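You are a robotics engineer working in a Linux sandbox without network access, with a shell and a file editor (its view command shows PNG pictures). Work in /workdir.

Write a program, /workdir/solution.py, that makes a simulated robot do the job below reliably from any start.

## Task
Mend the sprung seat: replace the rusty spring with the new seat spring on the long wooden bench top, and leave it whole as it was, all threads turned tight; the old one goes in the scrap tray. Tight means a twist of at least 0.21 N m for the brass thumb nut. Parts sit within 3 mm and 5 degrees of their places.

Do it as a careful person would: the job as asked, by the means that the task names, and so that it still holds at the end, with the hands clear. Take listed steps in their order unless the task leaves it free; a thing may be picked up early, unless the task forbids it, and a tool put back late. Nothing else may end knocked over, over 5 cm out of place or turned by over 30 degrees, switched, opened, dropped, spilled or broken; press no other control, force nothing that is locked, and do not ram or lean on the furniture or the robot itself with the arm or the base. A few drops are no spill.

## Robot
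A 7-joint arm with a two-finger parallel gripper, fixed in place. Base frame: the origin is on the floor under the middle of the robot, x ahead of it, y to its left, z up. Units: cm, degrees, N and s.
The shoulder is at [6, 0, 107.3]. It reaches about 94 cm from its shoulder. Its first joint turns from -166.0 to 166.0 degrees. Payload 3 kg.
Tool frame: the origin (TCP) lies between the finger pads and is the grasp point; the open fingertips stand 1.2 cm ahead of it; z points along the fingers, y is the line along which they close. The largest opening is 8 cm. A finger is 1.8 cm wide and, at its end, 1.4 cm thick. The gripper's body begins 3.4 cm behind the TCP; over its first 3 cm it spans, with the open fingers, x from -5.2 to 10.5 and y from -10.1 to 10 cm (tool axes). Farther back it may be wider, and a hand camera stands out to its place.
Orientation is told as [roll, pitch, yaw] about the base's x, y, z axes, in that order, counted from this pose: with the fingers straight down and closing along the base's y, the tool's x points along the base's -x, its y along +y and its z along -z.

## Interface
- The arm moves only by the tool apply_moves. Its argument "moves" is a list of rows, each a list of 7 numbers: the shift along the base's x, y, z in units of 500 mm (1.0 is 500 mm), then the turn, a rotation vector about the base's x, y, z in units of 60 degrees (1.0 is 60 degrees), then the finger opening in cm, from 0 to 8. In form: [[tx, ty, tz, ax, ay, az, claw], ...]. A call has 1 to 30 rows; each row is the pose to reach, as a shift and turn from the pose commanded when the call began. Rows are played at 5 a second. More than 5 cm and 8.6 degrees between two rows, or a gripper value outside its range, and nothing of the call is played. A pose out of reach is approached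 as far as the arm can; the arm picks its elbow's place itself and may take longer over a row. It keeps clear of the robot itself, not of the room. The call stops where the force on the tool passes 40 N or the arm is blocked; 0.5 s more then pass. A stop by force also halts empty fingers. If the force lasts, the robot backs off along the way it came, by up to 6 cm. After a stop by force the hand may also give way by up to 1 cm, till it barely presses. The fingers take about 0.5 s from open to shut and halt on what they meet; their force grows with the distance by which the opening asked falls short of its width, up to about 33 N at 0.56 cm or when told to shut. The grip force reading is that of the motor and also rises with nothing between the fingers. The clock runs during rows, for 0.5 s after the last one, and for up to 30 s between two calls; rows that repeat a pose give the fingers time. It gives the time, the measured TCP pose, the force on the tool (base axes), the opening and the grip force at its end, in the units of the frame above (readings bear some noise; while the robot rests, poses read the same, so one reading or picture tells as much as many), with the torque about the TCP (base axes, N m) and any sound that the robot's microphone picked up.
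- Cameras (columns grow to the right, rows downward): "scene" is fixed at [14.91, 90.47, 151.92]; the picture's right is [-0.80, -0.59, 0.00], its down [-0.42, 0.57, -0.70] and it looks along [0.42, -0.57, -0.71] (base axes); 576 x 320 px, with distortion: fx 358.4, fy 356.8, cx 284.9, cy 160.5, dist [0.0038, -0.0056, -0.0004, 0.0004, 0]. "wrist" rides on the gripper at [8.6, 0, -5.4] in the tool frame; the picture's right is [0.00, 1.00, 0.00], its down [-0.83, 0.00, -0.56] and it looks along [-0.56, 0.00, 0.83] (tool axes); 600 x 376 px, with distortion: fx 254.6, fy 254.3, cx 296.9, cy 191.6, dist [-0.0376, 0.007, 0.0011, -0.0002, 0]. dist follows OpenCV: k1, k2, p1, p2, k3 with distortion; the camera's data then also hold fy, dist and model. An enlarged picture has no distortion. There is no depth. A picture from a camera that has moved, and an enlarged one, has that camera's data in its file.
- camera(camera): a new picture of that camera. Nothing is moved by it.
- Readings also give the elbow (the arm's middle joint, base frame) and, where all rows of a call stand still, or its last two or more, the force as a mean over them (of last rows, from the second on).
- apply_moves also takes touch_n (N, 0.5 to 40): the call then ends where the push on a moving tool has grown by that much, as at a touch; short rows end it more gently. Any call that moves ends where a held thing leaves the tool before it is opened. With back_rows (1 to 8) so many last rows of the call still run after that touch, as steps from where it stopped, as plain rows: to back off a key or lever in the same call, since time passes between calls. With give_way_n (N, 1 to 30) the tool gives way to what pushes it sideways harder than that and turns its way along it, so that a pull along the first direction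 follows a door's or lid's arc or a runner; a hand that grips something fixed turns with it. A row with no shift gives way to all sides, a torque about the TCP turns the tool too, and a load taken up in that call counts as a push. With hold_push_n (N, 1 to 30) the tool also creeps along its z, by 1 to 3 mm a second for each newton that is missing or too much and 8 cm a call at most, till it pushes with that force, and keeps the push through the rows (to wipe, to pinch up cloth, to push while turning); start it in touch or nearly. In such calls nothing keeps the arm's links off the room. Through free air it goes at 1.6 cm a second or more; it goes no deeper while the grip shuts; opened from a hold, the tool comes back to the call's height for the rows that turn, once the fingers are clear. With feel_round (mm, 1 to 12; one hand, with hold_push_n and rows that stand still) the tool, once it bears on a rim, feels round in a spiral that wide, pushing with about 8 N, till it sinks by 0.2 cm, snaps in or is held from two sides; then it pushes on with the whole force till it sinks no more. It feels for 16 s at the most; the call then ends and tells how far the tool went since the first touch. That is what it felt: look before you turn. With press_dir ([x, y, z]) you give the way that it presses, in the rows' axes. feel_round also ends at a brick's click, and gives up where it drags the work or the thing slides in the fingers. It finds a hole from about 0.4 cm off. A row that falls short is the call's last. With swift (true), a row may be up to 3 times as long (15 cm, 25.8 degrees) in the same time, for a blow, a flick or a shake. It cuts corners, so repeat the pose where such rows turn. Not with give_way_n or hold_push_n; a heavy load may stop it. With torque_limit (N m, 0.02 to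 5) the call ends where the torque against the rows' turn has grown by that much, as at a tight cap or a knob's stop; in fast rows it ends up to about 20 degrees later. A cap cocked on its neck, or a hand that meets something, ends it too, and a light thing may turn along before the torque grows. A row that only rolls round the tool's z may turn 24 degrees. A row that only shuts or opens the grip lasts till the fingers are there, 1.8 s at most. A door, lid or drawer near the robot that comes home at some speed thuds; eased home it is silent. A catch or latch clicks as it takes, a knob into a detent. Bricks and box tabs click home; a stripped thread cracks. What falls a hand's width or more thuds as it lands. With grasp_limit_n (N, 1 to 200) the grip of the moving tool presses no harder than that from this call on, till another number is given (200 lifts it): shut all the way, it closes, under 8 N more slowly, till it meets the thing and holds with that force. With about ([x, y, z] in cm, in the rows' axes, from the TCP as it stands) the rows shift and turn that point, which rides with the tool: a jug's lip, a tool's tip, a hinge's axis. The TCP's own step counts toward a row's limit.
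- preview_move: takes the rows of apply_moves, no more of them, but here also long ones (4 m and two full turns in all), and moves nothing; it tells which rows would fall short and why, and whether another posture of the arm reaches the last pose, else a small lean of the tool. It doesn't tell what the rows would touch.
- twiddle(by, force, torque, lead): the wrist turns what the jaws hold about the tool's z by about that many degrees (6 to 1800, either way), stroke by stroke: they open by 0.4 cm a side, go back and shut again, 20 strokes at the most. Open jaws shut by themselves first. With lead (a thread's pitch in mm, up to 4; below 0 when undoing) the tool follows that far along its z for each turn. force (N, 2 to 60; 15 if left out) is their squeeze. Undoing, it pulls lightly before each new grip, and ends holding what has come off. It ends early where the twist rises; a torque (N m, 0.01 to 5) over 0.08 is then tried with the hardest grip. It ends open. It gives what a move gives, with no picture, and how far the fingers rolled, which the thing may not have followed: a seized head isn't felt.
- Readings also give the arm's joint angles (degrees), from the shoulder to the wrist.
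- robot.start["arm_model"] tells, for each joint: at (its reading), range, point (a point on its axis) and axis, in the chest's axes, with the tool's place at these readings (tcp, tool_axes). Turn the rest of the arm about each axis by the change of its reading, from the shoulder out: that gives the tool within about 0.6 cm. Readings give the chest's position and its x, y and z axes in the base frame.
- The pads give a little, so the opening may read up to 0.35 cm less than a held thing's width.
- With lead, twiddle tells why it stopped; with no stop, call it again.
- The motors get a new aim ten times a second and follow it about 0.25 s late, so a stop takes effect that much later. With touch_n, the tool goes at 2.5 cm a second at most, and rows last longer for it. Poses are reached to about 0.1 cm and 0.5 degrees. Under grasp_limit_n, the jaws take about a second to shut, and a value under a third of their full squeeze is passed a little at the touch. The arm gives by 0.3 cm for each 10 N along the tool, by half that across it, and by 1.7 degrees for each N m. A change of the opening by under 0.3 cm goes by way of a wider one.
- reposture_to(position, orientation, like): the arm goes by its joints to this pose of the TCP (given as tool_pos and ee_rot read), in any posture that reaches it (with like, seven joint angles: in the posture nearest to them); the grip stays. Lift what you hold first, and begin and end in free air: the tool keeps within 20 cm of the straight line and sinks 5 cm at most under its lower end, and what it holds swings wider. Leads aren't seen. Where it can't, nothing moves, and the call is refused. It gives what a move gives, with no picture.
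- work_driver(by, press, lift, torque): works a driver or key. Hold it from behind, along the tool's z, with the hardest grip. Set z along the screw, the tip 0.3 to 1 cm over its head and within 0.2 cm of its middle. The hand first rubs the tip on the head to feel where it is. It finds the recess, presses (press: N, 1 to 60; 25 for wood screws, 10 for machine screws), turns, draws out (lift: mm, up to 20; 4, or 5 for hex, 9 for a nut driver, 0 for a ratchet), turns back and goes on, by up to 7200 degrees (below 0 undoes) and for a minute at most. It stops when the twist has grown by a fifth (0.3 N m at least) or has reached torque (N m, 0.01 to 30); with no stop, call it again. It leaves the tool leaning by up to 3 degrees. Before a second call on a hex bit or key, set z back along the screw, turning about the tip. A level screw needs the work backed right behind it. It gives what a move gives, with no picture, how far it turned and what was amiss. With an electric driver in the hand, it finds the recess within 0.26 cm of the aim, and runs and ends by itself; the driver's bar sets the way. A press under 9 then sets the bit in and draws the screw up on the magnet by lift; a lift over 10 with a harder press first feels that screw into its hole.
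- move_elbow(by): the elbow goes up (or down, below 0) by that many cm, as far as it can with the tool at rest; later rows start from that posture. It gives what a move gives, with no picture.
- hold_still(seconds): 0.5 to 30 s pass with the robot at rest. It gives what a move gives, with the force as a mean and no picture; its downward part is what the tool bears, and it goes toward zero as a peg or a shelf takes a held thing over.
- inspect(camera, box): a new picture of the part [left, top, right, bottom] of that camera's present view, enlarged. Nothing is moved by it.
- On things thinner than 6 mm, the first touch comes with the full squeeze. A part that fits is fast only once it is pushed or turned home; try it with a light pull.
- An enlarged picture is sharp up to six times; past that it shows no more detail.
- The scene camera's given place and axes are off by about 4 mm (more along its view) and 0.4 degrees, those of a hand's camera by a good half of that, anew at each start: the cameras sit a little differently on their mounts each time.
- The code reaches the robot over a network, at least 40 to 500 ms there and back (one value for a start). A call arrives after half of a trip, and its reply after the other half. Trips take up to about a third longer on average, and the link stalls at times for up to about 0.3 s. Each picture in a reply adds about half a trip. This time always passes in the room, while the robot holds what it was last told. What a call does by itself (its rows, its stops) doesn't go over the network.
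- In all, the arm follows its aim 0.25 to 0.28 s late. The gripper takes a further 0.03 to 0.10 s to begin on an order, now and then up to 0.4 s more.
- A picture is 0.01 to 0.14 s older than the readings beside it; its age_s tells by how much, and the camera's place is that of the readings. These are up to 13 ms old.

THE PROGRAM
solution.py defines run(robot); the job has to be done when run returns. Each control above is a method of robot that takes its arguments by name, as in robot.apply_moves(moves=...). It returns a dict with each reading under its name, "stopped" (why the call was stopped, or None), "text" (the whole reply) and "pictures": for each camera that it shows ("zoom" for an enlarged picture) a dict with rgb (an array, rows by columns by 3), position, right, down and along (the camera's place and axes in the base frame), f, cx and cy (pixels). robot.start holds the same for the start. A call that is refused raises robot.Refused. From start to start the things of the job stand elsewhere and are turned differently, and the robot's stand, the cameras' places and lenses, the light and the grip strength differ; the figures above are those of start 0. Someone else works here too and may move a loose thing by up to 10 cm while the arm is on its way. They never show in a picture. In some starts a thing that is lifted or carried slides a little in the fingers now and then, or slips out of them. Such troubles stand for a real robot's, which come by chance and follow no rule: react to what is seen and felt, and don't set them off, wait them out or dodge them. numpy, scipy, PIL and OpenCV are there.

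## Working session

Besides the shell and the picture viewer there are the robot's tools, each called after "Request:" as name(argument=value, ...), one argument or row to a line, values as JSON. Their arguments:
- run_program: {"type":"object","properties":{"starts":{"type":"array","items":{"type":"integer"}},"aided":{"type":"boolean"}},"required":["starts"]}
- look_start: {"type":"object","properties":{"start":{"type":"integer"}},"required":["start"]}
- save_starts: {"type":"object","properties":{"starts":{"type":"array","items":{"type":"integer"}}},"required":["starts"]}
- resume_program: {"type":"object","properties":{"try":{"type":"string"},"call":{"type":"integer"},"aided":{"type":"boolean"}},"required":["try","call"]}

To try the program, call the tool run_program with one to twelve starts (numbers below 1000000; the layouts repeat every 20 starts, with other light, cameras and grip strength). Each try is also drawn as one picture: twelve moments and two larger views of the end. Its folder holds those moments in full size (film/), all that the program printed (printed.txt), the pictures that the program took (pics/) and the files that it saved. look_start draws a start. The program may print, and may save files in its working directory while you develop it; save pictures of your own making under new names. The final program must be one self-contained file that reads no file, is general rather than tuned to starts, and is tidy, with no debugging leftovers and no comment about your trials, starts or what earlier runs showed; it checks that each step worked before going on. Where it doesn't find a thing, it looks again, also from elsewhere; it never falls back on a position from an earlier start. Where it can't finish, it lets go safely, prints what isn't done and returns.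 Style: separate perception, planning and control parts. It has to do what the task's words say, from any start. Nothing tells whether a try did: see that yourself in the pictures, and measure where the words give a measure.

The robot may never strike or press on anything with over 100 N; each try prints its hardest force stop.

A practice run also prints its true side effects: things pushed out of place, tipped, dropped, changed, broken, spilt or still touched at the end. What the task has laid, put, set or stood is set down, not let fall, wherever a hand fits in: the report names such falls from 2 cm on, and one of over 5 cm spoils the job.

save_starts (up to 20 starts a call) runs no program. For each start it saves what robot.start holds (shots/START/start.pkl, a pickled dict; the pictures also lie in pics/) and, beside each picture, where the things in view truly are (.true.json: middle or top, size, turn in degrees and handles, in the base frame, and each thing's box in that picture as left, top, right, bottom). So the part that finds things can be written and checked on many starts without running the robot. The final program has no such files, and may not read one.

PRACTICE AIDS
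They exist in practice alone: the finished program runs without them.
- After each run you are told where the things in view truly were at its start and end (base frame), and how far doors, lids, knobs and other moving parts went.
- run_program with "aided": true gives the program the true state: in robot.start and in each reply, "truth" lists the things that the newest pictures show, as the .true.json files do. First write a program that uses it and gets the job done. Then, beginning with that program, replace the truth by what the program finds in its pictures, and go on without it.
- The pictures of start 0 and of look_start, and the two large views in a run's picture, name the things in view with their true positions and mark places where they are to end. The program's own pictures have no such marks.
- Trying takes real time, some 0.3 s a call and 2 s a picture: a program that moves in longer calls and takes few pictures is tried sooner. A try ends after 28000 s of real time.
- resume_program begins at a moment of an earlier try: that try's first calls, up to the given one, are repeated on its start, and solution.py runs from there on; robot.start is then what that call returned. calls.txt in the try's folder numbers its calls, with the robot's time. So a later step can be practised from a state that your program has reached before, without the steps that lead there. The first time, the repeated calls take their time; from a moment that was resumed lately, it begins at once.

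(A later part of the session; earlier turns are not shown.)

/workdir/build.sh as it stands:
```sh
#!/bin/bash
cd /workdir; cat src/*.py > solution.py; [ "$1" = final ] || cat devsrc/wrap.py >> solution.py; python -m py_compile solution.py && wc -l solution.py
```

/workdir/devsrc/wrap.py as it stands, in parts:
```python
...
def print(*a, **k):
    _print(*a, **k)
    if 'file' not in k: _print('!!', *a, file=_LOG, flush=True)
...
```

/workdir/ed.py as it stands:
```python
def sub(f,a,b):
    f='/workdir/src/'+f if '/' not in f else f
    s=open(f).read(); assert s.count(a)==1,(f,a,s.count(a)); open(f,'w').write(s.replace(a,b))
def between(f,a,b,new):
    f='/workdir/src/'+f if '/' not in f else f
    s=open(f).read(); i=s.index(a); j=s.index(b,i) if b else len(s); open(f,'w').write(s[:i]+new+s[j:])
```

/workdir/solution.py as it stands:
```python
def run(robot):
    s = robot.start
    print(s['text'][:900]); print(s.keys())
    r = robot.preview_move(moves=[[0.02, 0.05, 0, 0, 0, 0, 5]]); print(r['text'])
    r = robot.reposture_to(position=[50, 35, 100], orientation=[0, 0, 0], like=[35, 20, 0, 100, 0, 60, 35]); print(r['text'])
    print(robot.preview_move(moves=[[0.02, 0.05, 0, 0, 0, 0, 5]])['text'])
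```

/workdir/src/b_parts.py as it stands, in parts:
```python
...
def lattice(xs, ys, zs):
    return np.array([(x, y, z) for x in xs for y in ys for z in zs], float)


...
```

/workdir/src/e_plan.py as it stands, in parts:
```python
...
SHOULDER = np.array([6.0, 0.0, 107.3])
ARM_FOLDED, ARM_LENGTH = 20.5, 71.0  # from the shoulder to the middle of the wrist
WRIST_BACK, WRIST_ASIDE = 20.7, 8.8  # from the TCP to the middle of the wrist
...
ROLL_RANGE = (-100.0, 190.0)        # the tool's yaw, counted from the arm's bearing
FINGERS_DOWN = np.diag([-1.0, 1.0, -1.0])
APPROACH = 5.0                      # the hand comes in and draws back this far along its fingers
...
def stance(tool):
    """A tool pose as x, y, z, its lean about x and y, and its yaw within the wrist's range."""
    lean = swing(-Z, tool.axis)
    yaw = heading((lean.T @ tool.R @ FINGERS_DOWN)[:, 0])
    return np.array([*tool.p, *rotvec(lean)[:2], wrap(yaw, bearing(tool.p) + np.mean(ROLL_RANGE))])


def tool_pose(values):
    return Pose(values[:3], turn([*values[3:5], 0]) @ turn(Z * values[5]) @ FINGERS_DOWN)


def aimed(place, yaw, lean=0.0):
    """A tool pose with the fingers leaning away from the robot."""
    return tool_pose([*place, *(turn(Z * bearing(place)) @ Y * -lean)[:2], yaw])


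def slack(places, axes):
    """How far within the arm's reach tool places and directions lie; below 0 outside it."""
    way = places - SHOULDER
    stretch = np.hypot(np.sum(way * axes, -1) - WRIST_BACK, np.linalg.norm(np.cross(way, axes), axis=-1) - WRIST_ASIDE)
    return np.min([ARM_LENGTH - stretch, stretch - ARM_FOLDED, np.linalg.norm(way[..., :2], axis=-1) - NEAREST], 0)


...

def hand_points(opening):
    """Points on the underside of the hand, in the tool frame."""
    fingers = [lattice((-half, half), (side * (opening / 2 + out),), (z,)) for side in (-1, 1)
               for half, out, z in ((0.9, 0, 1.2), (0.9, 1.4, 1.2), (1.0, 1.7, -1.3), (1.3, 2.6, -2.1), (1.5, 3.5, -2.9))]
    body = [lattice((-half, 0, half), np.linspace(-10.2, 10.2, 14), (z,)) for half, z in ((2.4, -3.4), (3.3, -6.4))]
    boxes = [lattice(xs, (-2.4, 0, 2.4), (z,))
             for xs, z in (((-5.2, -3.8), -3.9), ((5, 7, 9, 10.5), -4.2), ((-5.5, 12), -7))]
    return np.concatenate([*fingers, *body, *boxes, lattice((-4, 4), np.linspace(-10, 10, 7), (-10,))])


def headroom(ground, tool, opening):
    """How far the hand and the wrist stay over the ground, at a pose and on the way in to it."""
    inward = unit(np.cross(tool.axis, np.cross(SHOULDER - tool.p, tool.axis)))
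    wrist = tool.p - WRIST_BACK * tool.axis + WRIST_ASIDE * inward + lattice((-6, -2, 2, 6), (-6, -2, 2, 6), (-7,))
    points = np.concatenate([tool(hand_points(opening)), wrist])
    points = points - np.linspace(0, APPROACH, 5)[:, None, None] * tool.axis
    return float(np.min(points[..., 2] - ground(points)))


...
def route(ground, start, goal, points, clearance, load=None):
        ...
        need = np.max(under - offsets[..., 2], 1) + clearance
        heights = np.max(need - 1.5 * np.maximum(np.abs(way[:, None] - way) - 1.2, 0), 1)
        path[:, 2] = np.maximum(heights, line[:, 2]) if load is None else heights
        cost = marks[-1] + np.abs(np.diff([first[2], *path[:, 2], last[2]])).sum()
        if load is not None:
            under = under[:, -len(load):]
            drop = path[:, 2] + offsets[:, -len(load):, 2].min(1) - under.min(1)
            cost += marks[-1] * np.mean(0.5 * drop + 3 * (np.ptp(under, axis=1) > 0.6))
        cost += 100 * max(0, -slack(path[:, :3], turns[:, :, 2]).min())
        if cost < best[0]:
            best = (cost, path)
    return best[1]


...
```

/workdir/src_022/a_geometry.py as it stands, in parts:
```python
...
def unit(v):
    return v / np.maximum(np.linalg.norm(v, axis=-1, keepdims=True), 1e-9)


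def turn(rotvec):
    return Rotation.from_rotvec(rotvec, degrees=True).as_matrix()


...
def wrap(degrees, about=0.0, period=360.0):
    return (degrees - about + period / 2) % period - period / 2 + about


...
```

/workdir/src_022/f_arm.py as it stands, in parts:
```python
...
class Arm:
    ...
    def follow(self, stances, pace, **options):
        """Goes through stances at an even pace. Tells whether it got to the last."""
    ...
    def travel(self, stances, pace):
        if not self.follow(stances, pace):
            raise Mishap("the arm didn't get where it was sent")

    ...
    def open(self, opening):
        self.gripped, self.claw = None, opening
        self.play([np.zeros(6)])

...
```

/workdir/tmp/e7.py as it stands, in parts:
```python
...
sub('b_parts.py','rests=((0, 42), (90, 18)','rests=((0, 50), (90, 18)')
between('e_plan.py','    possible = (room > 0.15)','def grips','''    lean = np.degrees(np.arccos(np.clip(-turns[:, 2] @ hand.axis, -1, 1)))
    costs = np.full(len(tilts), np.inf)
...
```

```bash
cd /workdir; cat > tmp/e8.py <<'E'
import sys; sys.path.insert(0,'/workdir')
from ed import *
between('e_plan.py','ARM_FOLDED, ARM_LENGTH','FINGERS_DOWN =','''UPPER_ARM, FOREARM = 32.66, 39.27   # from the elbow to the shoulder and to the middle of the wrist
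UPPER_BEND, FORE_BEND = 14.6, 12.1  # between these lines and the axes of the third and fifth joint
WRIST_BACK, WRIST_ASIDE = 20.7, 8.8  # from the TCP to the middle of the wrist
JOINT_RANGE = np.array([(-140, -80, -90, 45, -70, 22, -192), (140, 90, 90, 168, 70, 160, 102)])
NEAREST = 24.0                      # the TCP keeps this far from the shoulder's column
ROLL_RANGE = (-100.0, 190.0)        # the upright tool's yaw, counted from the arm's bearing
''')
between('e_plan.py','def slack(','def hand_points','''def posture(places, turns):
    """The joint angles that give tool places and orientations with the elbow up, and the middle of the wrist."""
    def between(a, b, axis):
        return np.arctan2(np.sum(np.cross(a, b) * axis, -1), np.sum(a * b, -1))

    def corner(side, other, reach):
        return np.arccos(np.clip((side ** 2 + reach ** 2 - other ** 2) / (2 * side * reach), -1, 1))
    axis, fore = turns[..., 2], (places - SHOULDER) * (1, 1, 0)
    for _ in range(4):
        hinge = unit(np.cross(fore, axis))
        aside = np.cross(axis, hinge)
        way = places - WRIST_BACK * axis - WRIST_ASIDE * aside - SHOULDER
        reach, outward = np.linalg.norm(way, axis=-1), unit(way * (1, 1, 0))
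        rise = np.arcsin(way[..., 2] / reach)
        upper = rise + corner(UPPER_ARM, FOREARM, reach) + np.radians(UPPER_BEND)
        lower = rise - corner(FOREARM, UPPER_ARM, reach) - np.radians(FORE_BEND)
        fore = outward * np.cos(lower)[..., None] + Z * np.sin(lower)[..., None]
    roll = wrap(between(aside, -turns[..., 0], axis), -np.pi / 4, 2 * np.pi)
    angles = [between(X, outward, Z), np.pi / 2 - upper, 0 * rise, upper - lower,
              between(np.cross(Z, outward), hinge, fore), between(fore, axis, hinge), roll]
    return np.degrees(np.stack(angles, -1)), way + SHOULDER


def slack(places, turns):
    """How far within the arm's easy reach tool places and orientations lie; below 0 outside it."""
    joints = posture(places, turns)[0]
    return np.minimum(np.minimum(joints - JOINT_RANGE[0], JOINT_RANGE[1] - joints).min(-1),
                      np.linalg.norm((places - SHOULDER)[..., :2], axis=-1) - NEAREST)


def awkwardness(tool):
    """A cost for holding the tool at a pose; infinite where the arm can't."""
    values, spare = stance(tool), slack(tool.p, tool.R)
    if spare < 0:
        return np.inf
    return abs(values[5]) / 45 + np.linalg.norm(values[3:5]) / 2.5 + max(0.0, 12 - spare) / 4


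''')
sub('e_plan.py','''    inward = unit(np.cross(tool.axis, np.cross(SHOULDER - tool.p, tool.axis)))
    wrist = tool.p - WRIST_BACK * tool.axis + WRIST_ASIDE * inward + lattice(''','''    wrist = posture(tool.p, tool.R)[1] + lattice(''')
sub('e_plan.py','-slack(path[:, :3], turns[:, :, 2]).min())','-slack(path[:, :3], turns).min())')
E
python tmp/e8.py; cat > devsrc/scen3.py <<'E'


def run(robot):
    arm = Arm(robot); rng = np.random.default_rng(int(robot.start['tool_pos'][0] * 100))
    print(posture(arm.tool.p, arm.tool.R), arm.reading['joint angles'])
    arm.travel([stance(aimed(np.array([45, 0, 100.]), 0))], BRISK)
    for i in range(60):
        while True:
            p = SHOULDER + turn(Z * rng.uniform(-25, 20)) @ X * rng.uniform(32, 66); p[2] = 90
            lean = turn(Z * rng.uniform(0, 360)) @ X * rng.uniform(15, 50) * (i % 3 > 0)
            tool = tool_pose([*p, *lean[:2], rng.uniform(0, 360) * (i % 3 > 0)])
            if awkwardness(tool) < np.inf: break
        line = stance(arm.aim) + np.linspace(0, 1, 21)[:, None] * (stance(tool) - stance(arm.aim))
        worst = slack(line[:, :3], np.array([tool_pose(v).R for v in line])).min()
        ok = arm.follow([stance(tool)], BRISK)
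        j = np.array(arm.reading['joint angles'])
        print(i, int(ok), 'way', round(worst), 'want', posture(tool.p, tool.R)[0].round().astype(int), 'got', j.round().astype(int), str(arm.reading.get('out of reach, approached as far as the arm can') or '')[:60], file=_LOG, flush=True)
E
./build.sh; cat devsrc/scen3.py >> solution.py
```

```text
1701 solution.py
```

Request:
run_program(
  starts=[0],
  aided=true,
)

```text
start 0: the program ran to its end; ended at 248 s after 71 calls; force stops 0; side effects: none; picture: runs/027_start0/film.png
truly, at the start (base frame, cm): sprung seat middle [67.5, 40.2, 80.4], turned -96.0 degrees; seat spring middle [68.4, 48.6, 82.1], turned -96.0 degrees; seat spring middle [48.7, 66.4, 76.5], turned 142.0 degrees; seat spring middle [66.7, 31.7, 82.1], turned -96.0 degrees; mounting bar middle [67.5, 40.2, 86.2], turned -96.0 degrees; brass thumb nut middle [68.4, 48.6, 86.0], turned -96.0 degrees; brass thumb nut middle [66.7, 31.7, 86.0], turned -96.0 degrees; rusty spring middle [67.5, 40.2, 82.1], turned -96.0 degrees; scrap tray top [57.7, 11.8, 74.4], turned -57.0 degrees; tension spring middle [44.7, 46.5, 74.9], turned -103.0 degrees
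truly, at the end (base frame, cm): sprung seat middle [67.5, 40.2, 80.4], turned -96.0 degrees; seat spring middle [68.4, 48.6, 82.1], turned -96.0 degrees; seat spring middle [48.7, 66.4, 76.5], turned 142.0 degrees; seat spring middle [66.7, 31.7, 82.1], turned -96.0 degrees; mounting bar middle [67.5, 40.2, 86.2], turned -96.0 degrees; brass thumb nut middle [68.4, 48.6, 86.0], turned -96.0 degrees; brass thumb nut middle [66.7, 31.7, 86.0], turned -96.0 degrees; rusty spring middle [67.5, 40.2, 82.1], turned -96.0 degrees; scrap tray top [57.7, 11.8, 74.4], turned -57.0 degrees; scrap tray middle [57.7, 11.8, 75.2], turned -57.0 degrees; tension nut middle [63.5, -13.5, 75.6], turned -90.0 degrees; large bobbin middle [57.7, -13.5, 76.1], turned -90.0 degrees; bay cover plate middle [70.9, -14.3, 75.5], turned -90.0 degrees; parts block middle [64.7, -16.8, 74.8], turned -90.0 degrees; leaflet middle [92.3, 39.1, 87.3], turned -90.0 degrees; tension spring middle [44.7, 46.5, 74.9], turned -103.0 degrees
(array([ 78.93,  -7.72,   0.  , 128.99,  -0.  ,  58.73,  78.93]), array([ 13.87,  40.24, 126.83])) [78.0, -7.7, 0.9, 129.1, 0.1, 58.7, 78.8]
```

```bash
cd /workdir; sed -E 's/ +/ /g' runs/027_start0/log.txt
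```

```text
!! (array([ 78.93, -7.72, 0. , 128.99, -0. , 58.73, 78.93]), array([ 13.87, 40.24, 126.83])) [78.0, -7.7, 0.9, 129.1, 0.1, 58.7, 78.8]
0 1 way 15 want [-15 18 0 122 0 40 -15] got [ 35 29 -52 120 32 46 -37] 
1 1 way 18 want [ 9 26 0 110 36 60 -96] got [ 28 27 -22 109 46 65 -102] 
2 1 way 24 want [-24 18 0 122 31 46 77] got [ 30 33 -58 119 58 63 61] 
3 1 way 17 want [ -5 20 0 119 0 41 -5] got [ 40 29 -47 118 29 46 -24] 
4 1 way 19 want [ -8 28 0 108 -46 53 0] got [ 44 46 -58 111 4 42 -30] 
5 1 way 15 want [ 9 18 0 119 -13 73 87] got [ 75 48 -72 118 28 78 54] 
6 1 way 15 want [-22 29 0 104 0 47 -22] got [ 20 40 -48 102 36 54 -44] 
7 1 way 22 want [-15 16 0 122 6 70 63] got [ 47 37 -67 120 35 80 40] 
8 1 way 2 want [ 10 15 0 130 -62 26 -84] got [ 62 22 -51 135 -28 15 -107] 
9 1 way 2 want [ -4 27 0 107 0 46 -4] got [ 37 37 -46 106 33 52 -25] 
10 1 way 16 want [ 16 2 0 143 -7 54 -142] got [ 45 2 -29 143 -7 54 -143] 
11 1 way 5 want [ 11 9 0 138 -62 27 -27] got [ 56 12 -44 140 -49 21 -36] 
12 1 way -3 want [-20 -3 0 152 0 31 -20] got [ 39 -7 -61 152 -11 32 -13] 
13 1 way 9 want [-22 1 0 144 16 47 -72] got [ 47 3 -70 144 20 48 -75] 
14 1 way 18 want [ -2 13 0 128 23 45 -166] got [ 38 18 -40 127 37 50 -176] 
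15 1 way 1 want [-22 -17 0 167 0 30 -22] got [ 11 -20 -39 166 -25 32 -5] 
16 1 way 1 want [ 14 17 0 123 -31 51 -46] got [ 35 18 -22 123 -22 49 -52] 
17 1 way 26 want [ 2 30 0 102 17 58 40] got [ 24 32 -26 101 32 62 32] 
18 1 way 12 want [ -5 5 0 141 0 34 -5] got [ 25 6 -30 142 6 34 -9] 
19 1 way 8 want [-13 20 0 122 -53 31 10] got [ 29 26 -42 126 -22 21 -11] 
20 1 way 5 want [ -3 59 0 50 -2 106 49] got [ 10 62 -28 50 18 107 40] 
21 1 way 5 want [ 12 -9 0 159 0 30 12] got [ 36 -10 -26 159 -8 30 18] 
22 1 way 2 want [-15 -8 0 159 60 39 -39] got [ 49 -23 -69 162 28 25 -16] 
23 1 way 5 want [ 21 0 0 145 -9 50 -74] got [ 58 0 -37 145 -9 50 -74] 
24 1 way 16 want [-15 19 0 121 0 41 -15] got [ 32 28 -49 119 30 46 -36] 
25 1 way 15 want [ 5 5 0 140 27 65 76] got [ 67 11 -62 139 36 69 70] 
26 1 way 9 want [-16 -10 0 158 -22 49 -42] got [ 50 -25 -68 155 -46 62 -25] 
27 1 way 9 want [ 3 8 0 137 0 35 3] got [ 65 18 -61 135 26 39 -15] 
28 1 way 11 want [-10 21 0 120 50 43 64] got [ 37 33 -53 117 72 62 55] 
29 1 way 20 want [ -8 28 0 104 -12 65 54] got [ 42 46 -59 103 28 70 28] 
30 1 way 7 want [-21 -10 0 161 0 30 -21] got [ 107 18 -122 159 28 34 -41] 
31 1 way 4 want [ 23 16 0 126 -33 41 79] got [ 94 46 -71 126 34 42 32] 
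32 1 way 9 want [ -5 4 0 141 -4 75 92] got [ 80 44 -84 139 30 84 60] 
33 1 way 9 want [ 9 13 0 130 0 37 9] got [ 68 27 -60 128 34 43 -15] 
34 1 way 6 want [ 23 6 0 141 -58 33 51] got [109 38 -77 146 21 20 -5] 
35 1 way 11 want [ 10 23 0 111 5 67 80] got [ 66 46 -65 108 42 81 55] 
36 1 way 20 want [ 9 21 0 118 0 42 9] got [ 62 36 -57 116 40 50 -17] 
37 1 way 20 want [ 10 24 0 109 0 69 -119] got [ 41 29 -34 108 16 71 -130] 
38 1 way 15 want [ 14 23 0 117 42 37 -111] got [ 39 26 -27 116 54 44 -118] 
39 1 way 13 want [ 11 10 0 134 0 36 11] got [ 72 21 -60 133 29 40 -9] 
40 1 way 14 want [-10 25 0 111 -26 82 -5] got [ 43 44 -60 113 6 76 -30] 
41 1 way 26 want [-22 39 0 87 -5 100 69] got [ 23 64 -65 85 33 109 39] 
42 1 way 9 want [ -1 -2 0 151 0 31 -1] got [ 95 22 -92 149 37 38 -28] 
43 1 way 7 want [ 15 -10 0 161 -59 47 95] got [124 62 -85 163 45 37 23] 
44 1 way 7 want [-12 44 0 78 22 88 5] got [ 18 54 -46 76 52 101 -8] 
45 1 way 21 want [-22 22 0 115 0 43 -22] got [ 34 42 -61 112 46 55 -51] 
46 1 way 19 want [ 0 22 0 117 32 41 -7] got [ 49 35 -54 114 61 58 -23] 
47 1 way 19 want [ 6 25 0 112 -15 90 47] got [ 66 52 -67 111 20 91 15] 
48 1 way 9 want [-20 -5 0 154 0 31 -20] got [ 89 16 -105 153 28 34 -40] 
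49 1 way 0 want [ 12 -2 0 152 -39 25 -126] got [ 118 10 -102 154 -17 20 -142] 
50 1 way 3 want [ -6 4 0 141 17 74 -157] got [ 126 -6 -132 142 13 73 -154] 
51 1 way 9 want [ 8 5 0 141 0 34 8] got [ 137 -8 -130 141 -11 34 16] 
52 1 way 12 want [ 12 25 0 110 24 70 39] got [ 145 -38 -128 110 -5 66 59] 
53 1 way 16 want [ -2 -2 0 151 -54 39 34] got [ 121 4 -123 152 -51 37 32] 
54 1 way 11 want [-10 19 0 121 0 40 -10] got [ 121 -29 -130 120 -31 46 10] 
55 1 way 12 want [ 9 -5 0 154 45 34 67] got [ 118 13 -108 152 58 43 58] 
56 1 way 12 want [ 3 23 0 114 -29 78 -76] got [ 132 -41 -120 111 -54 97 -59] 
57 1 way 24 want [ 14 28 0 106 0 46 14] got [ 147 -43 -126 104 -42 56 39] 
58 1 way 24 want [-14 32 0 102 40 74 -65] got [ 108 -69 -107 103 -25 67 -24] 
59 1 way 30 want [ 14 28 0 104 7 65 -28] got [ 140 -52 -115 102 -39 74 1] 
```

```bash
cd /workdir; python - <<'E'
s=open('devsrc/scen3.py').read()
s=s.replace("range(60)","range(36)").replace("        print(i,","        t0 = arm.reading['clock']; p0 = arm.tool\n        arm.reading = robot.move_elbow(by=20); j2 = np.array(arm.reading['joint angles'])\n        if i == 0: print(arm.reading['text'])\n        print(i,").replace("str(arm.reading.get","'then', j2.round().astype(int), round(arm.reading['clock'] - t0, 1), np.linalg.norm(arm.tool.p - p0.p).round(2), str(arm.reading.get")
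open('devsrc/scen3.py','w').write(s)
E
./build.sh; cat devsrc/scen3.py >> solution.py
```

```text
1701 solution.py
```

Request:
run_program(
  starts=[0],
  aided=true,
)

```text
start 0: the program ran to its end; ended at 190 s after 80 calls; force stops 0; side effects: none; picture: runs/028_start0/film.png
truly, at the start (base frame, cm): sprung seat middle [67.5, 40.2, 80.4], turned -96.0 degrees; seat spring middle [68.4, 48.6, 82.1], turned -96.0 degrees; seat spring middle [48.7, 66.4, 76.5], turned 142.0 degrees; seat spring middle [66.7, 31.7, 82.1], turned -96.0 degrees; mounting bar middle [67.5, 40.2, 86.2], turned -96.0 degrees; brass thumb nut middle [68.4, 48.6, 86.0], turned -96.0 degrees; brass thumb nut middle [66.7, 31.7, 86.0], turned -96.0 degrees; rusty spring middle [67.5, 40.2, 82.1], turned -96.0 degrees; scrap tray top [57.7, 11.8, 74.4], turned -57.0 degrees; tension spring middle [44.7, 46.5, 74.9], turned -103.0 degrees
truly, at the end (base frame, cm): sprung seat middle [67.5, 40.2, 80.4], turned -96.0 degrees; seat spring middle [68.4, 48.6, 82.1], turned -96.0 degrees; seat spring middle [48.7, 66.4, 76.5], turned 142.0 degrees; seat spring middle [66.7, 31.7, 82.1], turned -96.0 degrees; mounting bar middle [67.5, 40.2, 86.2], turned -96.0 degrees; brass thumb nut middle [68.4, 48.6, 86.0], turned -96.0 degrees; brass thumb nut middle [66.7, 31.7, 86.0], turned -96.0 degrees; rusty spring middle [67.5, 40.2, 82.1], turned -96.0 degrees; scrap tray top [57.7, 11.8, 74.4], turned -57.0 degrees; scrap tray middle [57.7, 11.8, 75.2], turned -57.0 degrees; large bobbin middle [57.7, -13.5, 76.1], turned -90.0 degrees; tension nut middle [63.5, -13.5, 75.6], turned -90.0 degrees; bay cover plate middle [70.9, -14.3, 75.5], turned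 -90.0 degrees; parts block middle [64.7, -16.8, 74.8], turned -90.0 degrees; bobbin case middle [57.7, -20.3, 76.2], turned -90.0 degrees; reel collar middle [71.3, -21.0, 75.4], turned -90.0 degrees
(array([ 78.93,  -7.72,   0.  , 128.99,  -0.  ,  58.73,  78.93]), array([ 13.87,  40.24, 126.83])) [78.0, -7.7, 0.9, 129.1, 0.1, 58.7, 78.8]
clock: 7.8
tool_pos: [61.57, -15.01, 89.9]
ee_rot: [0.0, 0.0, 0.0]
force: [-0.4, 0.1, 0.1]
ft_torque: [0.02, -0.01, 0.0]
opening: 8.0
grasp_force: 0.1
joint angles: [19.2, 22.3, -34.9, 121.1, 19.0, 41.9, -28.0]
elbow: [24.84, 1.61, 133.91]
out of reach, approached as far as the arm can: row 1
chest position: [-0.02, -0.01, 107.3]
chest axes: [[1.0, 0.0, 0.0], [0.0, 1.0, 0.0], [0.0, 0.0, 1.0]]
```

```bash
cd /workdir; sed -E 's/ +/ /g' runs/028_start0/log.txt | tail -36
```

```text
0 1 way 15 want [-15 18 0 122 0 40 -15] got [ 35 29 -52 120 32 46 -37] then [ 19 22 -35 121 19 42 -28] 1.2 0.04 row 1
1 1 way 18 want [ 9 26 0 110 36 60 -96] got [ 14 26 -6 110 39 61 -98] then [ 14 26 -6 110 39 61 -97] 0.9 0.0 row 1
2 1 way 24 want [-24 18 0 122 31 46 77] got [ 15 24 -41 120 48 55 66] then [ 7 22 -33 120 44 52 69] 1.1 0.02 row 1
3 1 way 17 want [ -5 20 0 119 0 41 -5] got [ 12 21 -18 119 10 42 -11] then [ 12 21 -18 119 10 42 -11] 0.9 0.01 row 1
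4 1 way 19 want [ -8 28 0 108 -46 53 0] got [ 21 32 -32 110 -27 46 -11] then [ 14 30 -24 109 -33 48 -7] 1.1 0.05 row 1
5 1 way 15 want [ 9 18 0 119 -13 73 87] got [ 32 20 -25 120 -6 71 81] then [ 32 20 -25 120 -6 71 81] 0.9 0.02 row 1
6 1 way 15 want [-22 29 0 104 0 47 -22] got [ -9 30 -14 104 10 48 -28] then [ -9 30 -14 104 10 48 -28] 0.9 0.03 row 1
7 1 way 22 want [-15 16 0 122 6 70 63] got [ 8 17 -24 122 12 71 58] then [ 8 17 -24 122 12 71 58] 0.9 0.01 row 1
8 1 way 2 want [ 10 15 0 130 -62 26 -84] got [ 19 15 -9 132 -56 24 -88] then [ 19 15 -9 132 -56 24 -88] 0.9 0.01 row 1
9 1 way 2 want [ -4 27 0 107 0 46 -4] got [ 8 28 -12 107 8 46 -9] then [ 8 28 -12 107 8 46 -9] 0.9 0.01 row 1
10 1 way 16 want [ 16 2 0 143 -7 54 -142] got [ 8 2 8 143 -8 54 -142] then [ 8 2 8 143 -8 54 -142] 0.9 0.01 row 1
11 1 way 5 want [ 11 9 0 138 -62 27 -27] got [ 12 9 0 139 -59 27 -29] then [ 12 9 0 139 -59 27 -29] 0.9 0.01 row 1
12 1 way -3 want [-20 -3 0 152 0 31 -20] got [ -5 -4 -16 152 -2 31 -19] then [ -5 -4 -16 152 -2 31 -19] 0.9 0.02 row 1
13 1 way 9 want [-22 1 0 144 16 47 -72] got [ -4 1 -18 144 16 47 -72] then [ -4 1 -18 144 16 47 -72] 0.9 0.01 row 1
14 1 way 18 want [ -2 13 0 128 23 45 -166] got [ -1 14 -1 128 24 45 -167] then [ -1 14 -1 128 24 45 -167] 0.9 0.02 row 1
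15 1 way 1 want [-22 -17 0 167 0 30 -22] got [-15 -17 -9 167 -5 30 -19] then [-15 -17 -9 167 -5 30 -19] 0.9 0.02 row 1
16 1 way 1 want [ 14 17 0 123 -31 51 -46] got [ 3 18 12 122 -34 53 -44] then [ 3 18 12 122 -34 53 -44] 0.9 0.01 row 1
17 1 way 26 want [ 2 30 0 102 17 58 40] got [ -1 30 4 102 15 57 42] then [ -1 30 4 102 15 57 42] 0.9 0.01 row 1
18 1 way 12 want [ -5 5 0 141 0 34 -5] got [ -8 5 2 141 0 34 -5] then [ -8 5 2 141 0 34 -5] 0.9 0.02 row 1
19 1 way 8 want [-13 20 0 122 -53 31 10] got [ -3 20 -11 123 -46 28 5] then [ -3 20 -11 123 -46 28 5] 0.9 0.01 row 1
20 1 way 5 want [ -3 59 0 50 -2 106 49] got [ -1 59 -5 51 1 105 47] then [ -1 59 -5 51 1 105 47] 0.9 0.02 row 1
21 1 way 5 want [ 12 -9 0 159 0 30 12] got [ 6 -9 6 159 2 30 11] then [ 6 -9 6 159 2 30 11] 0.9 0.02 row 1
22 1 way 2 want [-15 -8 0 159 60 39 -39] got [ 8 -9 -24 159 55 36 -36] then [ 8 -9 -24 159 55 36 -35] 1.0 0.02 row 1
23 1 way 5 want [ 21 0 0 145 -9 50 -74] got [ 19 0 3 145 -9 50 -74] then [ 19 0 3 145 -9 50 -74] 0.9 0.02 row 1
24 1 way 16 want [-15 19 0 121 0 41 -15] got [ 0 20 -15 120 8 41 -21] then [ 0 20 -15 120 8 41 -21] 0.9 0.03 row 1
25 1 way 15 want [ 5 5 0 140 27 65 76] got [ 16 5 -10 140 28 65 76] then [ 16 5 -10 140 28 65 76] 0.9 0.03 row 1
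26 1 way 9 want [-16 -10 0 158 -22 49 -42] got [ 4 -11 -21 157 -27 51 -39] then [ 4 -11 -21 157 -27 51 -39] 0.9 0.0 row 1
27 1 way 9 want [ 3 8 0 137 0 35 3] got [ 14 9 -11 137 2 35 2] then [ 14 9 -11 136 2 35 2] 0.9 0.06 row 1
28 1 way 11 want [-10 21 0 120 50 43 64] got [ 4 22 -16 119 55 47 62] then [ 4 22 -16 119 55 47 62] 0.9 0.04 row 1
29 1 way 20 want [ -8 28 0 104 -12 65 54] got [ 13 30 -24 104 0 64 46] then [ -1 28 -8 104 -8 65 52] 1.3 0.03 row 1
30 1 way 7 want [-21 -10 0 161 0 30 -21] got [-11 -11 -11 160 -4 30 -18] then [-11 -11 -11 160 -4 30 -18] 0.9 0.02 row 1
31 1 way 4 want [ 23 16 0 126 -33 41 79] got [ 9 16 14 126 -38 44 81] then [ 9 16 14 126 -38 44 81] 0.9 0.04 row 1
32 1 way 9 want [ -5 4 0 141 -4 75 92] got [ -8 4 3 141 -4 75 93] then [ -8 4 3 141 -4 75 93] 0.9 0.02 row 1
33 1 way 9 want [ 9 13 0 130 0 37 9] got [ -5 14 13 130 -5 37 12] then [ -5 14 13 130 -5 37 12] 1.0 0.02 row 1
34 1 way 6 want [ 23 6 0 141 -58 33 51] got [ 13 6 10 142 -58 34 51] then [ 13 6 10 142 -58 34 50] 0.9 0.0 row 1
35 1 way 11 want [ 10 23 0 111 5 67 80] got [ 2 23 9 111 2 67 83] then [ 2 23 9 111 1 67 83] 0.8 0.01 row 1
```

```bash
cd /workdir && ls && wc -l src/*.py && cat build.sh && cat src/a_geometry.py src/b_parts.py
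```

```text
__pycache__
build.sh
dev.py
devsrc
ed.py
geo.py
lab.py
lg.sh
mont.py
pics
runs
shots
show.sh
solution.py
src
src_022
src_old
start0
t1.py
t10.py
t11.py
t12.py
t13.py
t14.py
t15.py
t16.py
t17.py
t18.py
t19.py
t2.py
t20.py
t21.py
t22.py
t23.py
t24.py
t25.py
t26.py
t27.py
t28.py
t29.py
t3.py
t30.py
t31.py
t32.py
t33.py
t34.py
t35.py
t4.py
t5.py
t6.py
t7.py
t8.py
t9.py
tmp
  111 src/a_geometry.py
  223 src/b_parts.py
  163 src/c_view.py
  253 src/d_find.py
  221 src/e_plan.py
  119 src/f_arm.py
  199 src/g_look.py
  331 src/h_job.py
 1620 total
#!/bin/bash
cd /workdir; cat src/*.py > solution.py; [ "$1" = final ] || cat devsrc/wrap.py >> solution.py; python -m py_compile solution.py && wc -l solution.py
"""Mend the sprung seat: nuts off, bar off, spring exchanged, bar on, nuts tight.

Lengths are in cm, angles in degrees, forces in N and twists in N m, all in the base frame.
"""
from contextlib import suppress
from copy import copy
from dataclasses import dataclass, replace
from itertools import combinations, product
from typing import Callable

import cv2
import numpy as np
from scipy import ndimage
from scipy.optimize import least_squares
from scipy.spatial.transform import Rotation

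# ======================================================================================
# Geometry
# ======================================================================================

X, Y, Z = np.eye(3)


class Failure(Exception):
    """The job can't be finished."""


class Mishap(Failure):
    """A step went wrong, and may be tried again."""


def unit(v):
    return v / np.maximum(np.linalg.norm(v, axis=-1, keepdims=True), 1e-9)


def turn(rotvec):
    return Rotation.from_rotvec(rotvec, degrees=True).as_matrix()


def rotvec(matrix):
    return Rotation.from_matrix(matrix).as_rotvec(degrees=True)


def angle(a, b):
    return float(np.degrees(np.arccos(np.clip(unit(a) @ unit(b), -1, 1))))


def swing(a, b):
    """The shortest turn that takes direction a to direction b."""
    axis = np.cross(a, b)
    if np.linalg.norm(axis) < 1e-6:
        axis = np.cross(a, X if abs(a[0]) < 0.9 else Y)
    return turn(unit(axis) * angle(a, b))


def heading(v):
    return float(np.degrees(np.arctan2(v[1], v[0])))


def wrap(degrees, about=0.0, period=360.0):
    return (degrees - about + period / 2) % period - period / 2 + about


def flat(v):
    return np.array([v[0], v[1], 0.0])


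def at_height(p, z):
    return np.array([p[0], p[1], z])


def spacing(a, b):
    """Horizontal distance."""
    return float(np.hypot(a[0] - b[0], a[1] - b[1]))


class Pose:
    """A place and an orientation. Calling it takes points from its frame to the outer one."""

    def __init__(self, p=(0, 0, 0), R=np.eye(3)):
        self.p, self.R = np.array(p, float), np.array(R, float)

    def __call__(self, points):
        return np.asarray(points, float) @ self.R.T + self.p

    def __matmul__(self, inner):
        return Pose(self(inner.p), self.R @ inner.R)

    def inverse(self):
        return Pose(-self.p @ self.R, self.R.T)

    def shifted(self, shift):
        return Pose(self.p + shift, self.R)

    def nudged(self, step, axes=np.eye(3)):
        """Shifted by step[:3] and turned about its origin by step[3:], both along the given axes."""
        return Pose(self.p + axes @ step[:3], turn(axes @ step[3:]) @ self.R)

    @property
    def axis(self):
        return self.R[:, 2]

    @property
    def tilt(self):
        return angle(self.axis, Z)

    @property
    def yaw(self):
        return heading(self.R[:, 0])


# ======================================================================================
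# The parts: their sizes and colours, and the edges that each shows to an eye.
# A part's origin is the middle of its foot (the seat's: of its board's top), z is its axis,
# and x runs along the bar.
# ======================================================================================

STUD_X = 8.5            # the studs, from the middle of the seat
STUD_TOP = 7.15         # heights over the seat's board
BAR_LEVEL = 5.0
NUT_LEVEL = 5.5
BOSS_TOP = 1.2
BOARD_LEVEL = 5.6       # the board's top over the bench
THREAD_PITCH = 0.125
THREAD_LENGTH = 0.75    # a loose nut rests on its stud this far over the bar
TRAY_FLOOR = 0.4

# Ranges of redness, blueness and lightness, as log ratios against the bench's wood.
ANY = (-9, 9)
WOOD = ((-0.135, 0.09), (-0.24, 0.3), ANY)
STEEL = ((-9, -0.125), (0.15, 9), ANY)
BLACK = ((-9, -0.125), (0.15, 9), (-9, 0.25))
RUST = ((0.045, 0.25), (0.05, 9), (-9, -0.1))
UNLIKE_CUSHION = ((-9, 0.13), ANY, ANY)
BRASS = ((-0.3, 0.5), (-9, -0.3), ANY)
YELLOW = ((-0.3, 0.15), (-9, -0.18), ANY)


def circle(radius, z, count=32):
    """Points and outward normals of a circle round the z axis."""
    a = (np.arange(count) + 0.5) * 2 * np.pi / count
    normals = np.stack([np.cos(a), np.sin(a), 0 * a], 1)
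    return normals * radius + Z * z, normals


def rounded_box(half_x, half_y, radius, z, step=0.7):
    """Points and outward normals of a rectangle with round corners."""
    a, b = half_x - radius, half_y - radius
    sides = [((half_x, y), (1, 0)) for y in np.arange(step / 2, b, step)]
    sides += [((x, half_y), (0, 1)) for x in np.arange(step / 2, a, step)]
    sides += [((a + radius * np.cos(t), b + radius * np.sin(t)), (np.cos(t), np.sin(t)))
              for t in np.linspace(0, np.pi / 2, int(1.5 * radius / step) + 2)[1:-1]]
    quarter = np.array(sides, float)
    whole = np.concatenate([quarter * s for s in ((1, 1), (-1, 1), (-1, -1), (1, -1))])
    points, normals = np.pad(whole, ((0, 0), (0, 0), (0, 1))).transpose(1, 0, 2)
    return points + Z * z, normals


def cylinder(radius, bottom, top, x=0.0):
    return np.concatenate([circle(radius, z, 16)[0] for z in (bottom, top)]) + X * x


def slab(half_x, half_y, radius, bottom, top):
    corner = cylinder(radius, bottom, top)
    return corner + np.sign(corner) * (half_x - radius, half_y - radius, 0)


def lattice(xs, ys, zs):
    return np.array([(x, y, z) for x in xs for y in ys for z in zs], float)


def rim(outline, eye=None, near=True):
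    """An outline as an edge (points, tangents): whole, or its side near to or far from the eye."""
    points, normals = outline
    keep = slice(None)
    if eye is not None:
        facing = np.sum(unit(eye - points) * normals, 1)
        keep = facing > 0.05 if near else facing < -0.02
    return points[keep], np.cross(Z, normals[keep])


def flanks(radius, heights, eye):
    """The two lines along which a cylinder's side meets the background."""
    toward, away = unit(flat(eye)), max(np.linalg.norm(flat(eye)), 1.05 * radius)
    along, across = radius ** 2 / away, radius * np.sqrt(1 - (radius / away) ** 2)
    points = np.array([toward * along + np.cross(Z, toward) * across * s + Z * z
                       for s in (-1, 1) for z in heights])
    return points, np.tile(Z, (len(points), 1))


def joined(*edges):
    return tuple(np.concatenate(column) for column in zip(*edges))


def placed(edges, offset, eye):
    points, tangents = edges(eye - offset)
    return points + offset, tangents


def nut_edges(eye):
    above, below = eye[2] > 1.8, eye[2] < 0.4
    edges = [rim(circle(1.5, 1.8, 40)) if above else rim(circle(1.53, 1.8, 40), eye),
             rim(circle(1.5, 0.4, 40)) if below else rim(circle(1.53, 0.4, 40), eye),
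             flanks(1.58, (0.7, 1.1, 1.5), eye)]
    if angle(eye, Z) > 70:
        edges.append(rim(circle(0.98, 0.0), None if below else eye))
    if abs(angle(eye, Z) - 90) > 20:
        edges.append(rim(circle(0.44, 1.8 if above else 0.0, 20)))
    return joined(*edges)


def wire_ring(z, eye, outer, near):
    """The outer or inner contour of a spring's end ring, on the side near to or far from the eye."""
    points, normals = circle(1.5, z, 48)
    tangents, sight = np.cross(Z, normals), unit(eye - points)
    outward = unit(np.cross(tangents, sight)) * np.sign(eye[2] - z)
    facing = np.sum(sight * normals, 1)
    keep = (facing > -0.1 if outer else facing > -0.3) if near else facing < 0.1
    return (points + outward * (0.32 if outer else -0.32))[keep], tangents[keep]


def spring_edges(eye):
    face, back = (4.66, 0.34) if eye[2] > 2.5 else (0.34, 4.66)
    return joined(wire_ring(face, eye, outer=True, near=False), wire_ring(face, eye, outer=False, near=True),
                  wire_ring(back, eye, outer=True, near=True), flanks(1.82, np.linspace(0.7, 4.3, 10), eye))


def bar_outline(eye):
    face, back = (0.5, 0.0) if eye[2] > 0.25 else (0.0, 0.5)
    edges = [rim(rounded_box(11.8, 2.18, 0.05, face, 0.5), eye, near=False),
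             rim(rounded_box(11.8, 2.18, 0.05, back, 0.5), eye)]
    if eye[2] > 5:
        edges += [rim(circle(1.23, 3.2)), rim(circle(1.66, 3.1), eye, near=False)]
    elif angle(eye, Z) < 110:
        edges += [rim(circle(1.66, 3.2), eye), flanks(1.66, np.linspace(1.5, 3.0, 5), eye)]
    return joined(*edges)


def bar_edges(eye):
    holes = [placed(lambda _: rim(circle(0.46, 0.5 * (eye[2] > 0), 16)), X * x, eye)
             for x in (-STUD_X, STUD_X) if abs(angle(eye, Z) - 90) > 25]
    return joined(bar_outline(eye), *holes)


def board_edges(eye):
    return joined(rim(rounded_box(15, 10, 4.25, 0.0), eye, near=False),
                  rim(rounded_box(15, 10, 4.25, -0.85), eye))


def whole_seat_edges(eye):
    nuts = [placed(nut_edges, np.array([x, 0, NUT_LEVEL]), eye) for x in (-STUD_X, STUD_X)]
    return joined(board_edges(eye), placed(bar_outline, Z * BAR_LEVEL, eye), *nuts)


def tray_edges(eye):
    return joined(rim(rounded_box(6.48, 5.48, 1.0, 2.5), eye, near=False), rim(rounded_box(6.28, 5.28, 0.8, 2.5), eye),
                  rim(rounded_box(6.42, 5.42, 1.0, 0.0, 1.4), eye))


@dataclass(frozen=True, eq=False)
class Kind:
    name: str
    colour: tuple
    edges: Callable
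    body: np.ndarray        # corner points of the convex shape that has the colour
    blocks: tuple = ()      # the convex blocks that it is built of, where the body isn't all
    period: int = 0         # the turn about z after which it looks the same; 0 if it is round
    rests: tuple = ((0, 0),)  # the tilts about x at which it rests, each with the range from which it falls there
    reversible: bool = False  # whether it is the same upside down
    width: float = 0.0      # between the pads
    holds: tuple = ()       # where on its axis the TCP may be, the usual place first
    blur: float = 0.2       # how far off the camera may place it in the hand
    framed: float = 1.0     # the share of its outline at which another colour begins
    fringe: float = 0.0     # how far in from its outline it mirrors the bench

    @property
    def middle(self):
        return (self.body.min(0) + self.body.max(0)) / 2

    @property
    def grip(self):
        return self.holds[0]

    @property
    def length(self):
        return np.ptp(self.body[:, 0])

    @property
    def solids(self):
        return self.blocks or (self.body,)

    @property
    def bulk(self):
        """Points that fill the box round its body."""
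        return lattice(*(np.linspace(low, high, int((high - low) / 1.2) + 2)
                         for low, high in zip(self.body.min(0), self.body.max(0))))

    def depth(self, attitude):
        """How far it reaches under its origin, in one attitude or in each of many."""
        return -np.min(attitude[..., 2, :] @ np.concatenate(self.solids).T, -1)


BOARD = slab(15, 10, 4.25, -0.85, 0)
PLATE = lattice((-11.8, -4, 4, 11.8), (-2.2, 2.2), (0, 0.5))
TRAY_WALLS = [lattice((-6.5, 6.5), (5.2 * s, 5.5 * s), (0, 2.5)) for s in (-1, 1)] + \
             [lattice((6.2 * s, 6.5 * s), (-5.5, 5.5), (0, 2.5)) for s in (-1, 1)]
SEAT_POSTS = [cylinder(radius, 0, top, x) for radius, top in ((1.85, BAR_LEVEL), (0.4, STUD_TOP))
              for x in (-STUD_X, STUD_X)]

NUT = Kind("brass thumb nut", BRASS, nut_edges, np.concatenate([cylinder(1.57, 0.4, 1.8), circle(1.0, 0, 16)[0]]),
           rests=((0, 50), (90, 18), (180, 30)), width=3.15, holds=(1.5, 0.9, 0.3), blur=0.5)
NEW_SPRING = Kind("new seat spring", STEEL, spring_edges, cylinder(1.85, 0, 5),
                  rests=((0, 18), (90, 25)), reversible=True, width=3.65, holds=(4.3, 3.5, 2.5), blur=0.5, fringe=0.5)
RUSTY_SPRING = replace(NEW_SPRING, name="rusty spring", colour=RUST, fringe=0.0)
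BAR = Kind("mounting bar", BLACK, bar_edges, PLATE, (PLATE, cylinder(1.65, 0, 3.2)), 180,
           rests=((0, 60), (101, 10)), width=3.3, holds=(2.1, 2.5))
TRAY = Kind("scrap tray", YELLOW, tray_edges, slab(6.5, 5.5, 1.0, 0, 2.5),
            (slab(6.5, 5.5, 1.0, 0, TRAY_FLOOR), *TRAY_WALLS), 180)
SEAT = Kind("sprung seat", UNLIKE_CUSHION, board_edges, BOARD,
            (BOARD, slab(16.5, 11.5, 5.5, -BOARD_LEVEL, -0.9), cylinder(1.0, 0, BOSS_TOP), *SEAT_POSTS), 180,
            framed=0.5)


@dataclass(eq=False)
class Thing:
    kind: Kind
    pose: Pose
    fallen: bool = False    # it fell since it was last seen, and may lie any way up

    @property
    def middle(self):
        return self.pose(self.kind.middle)
```

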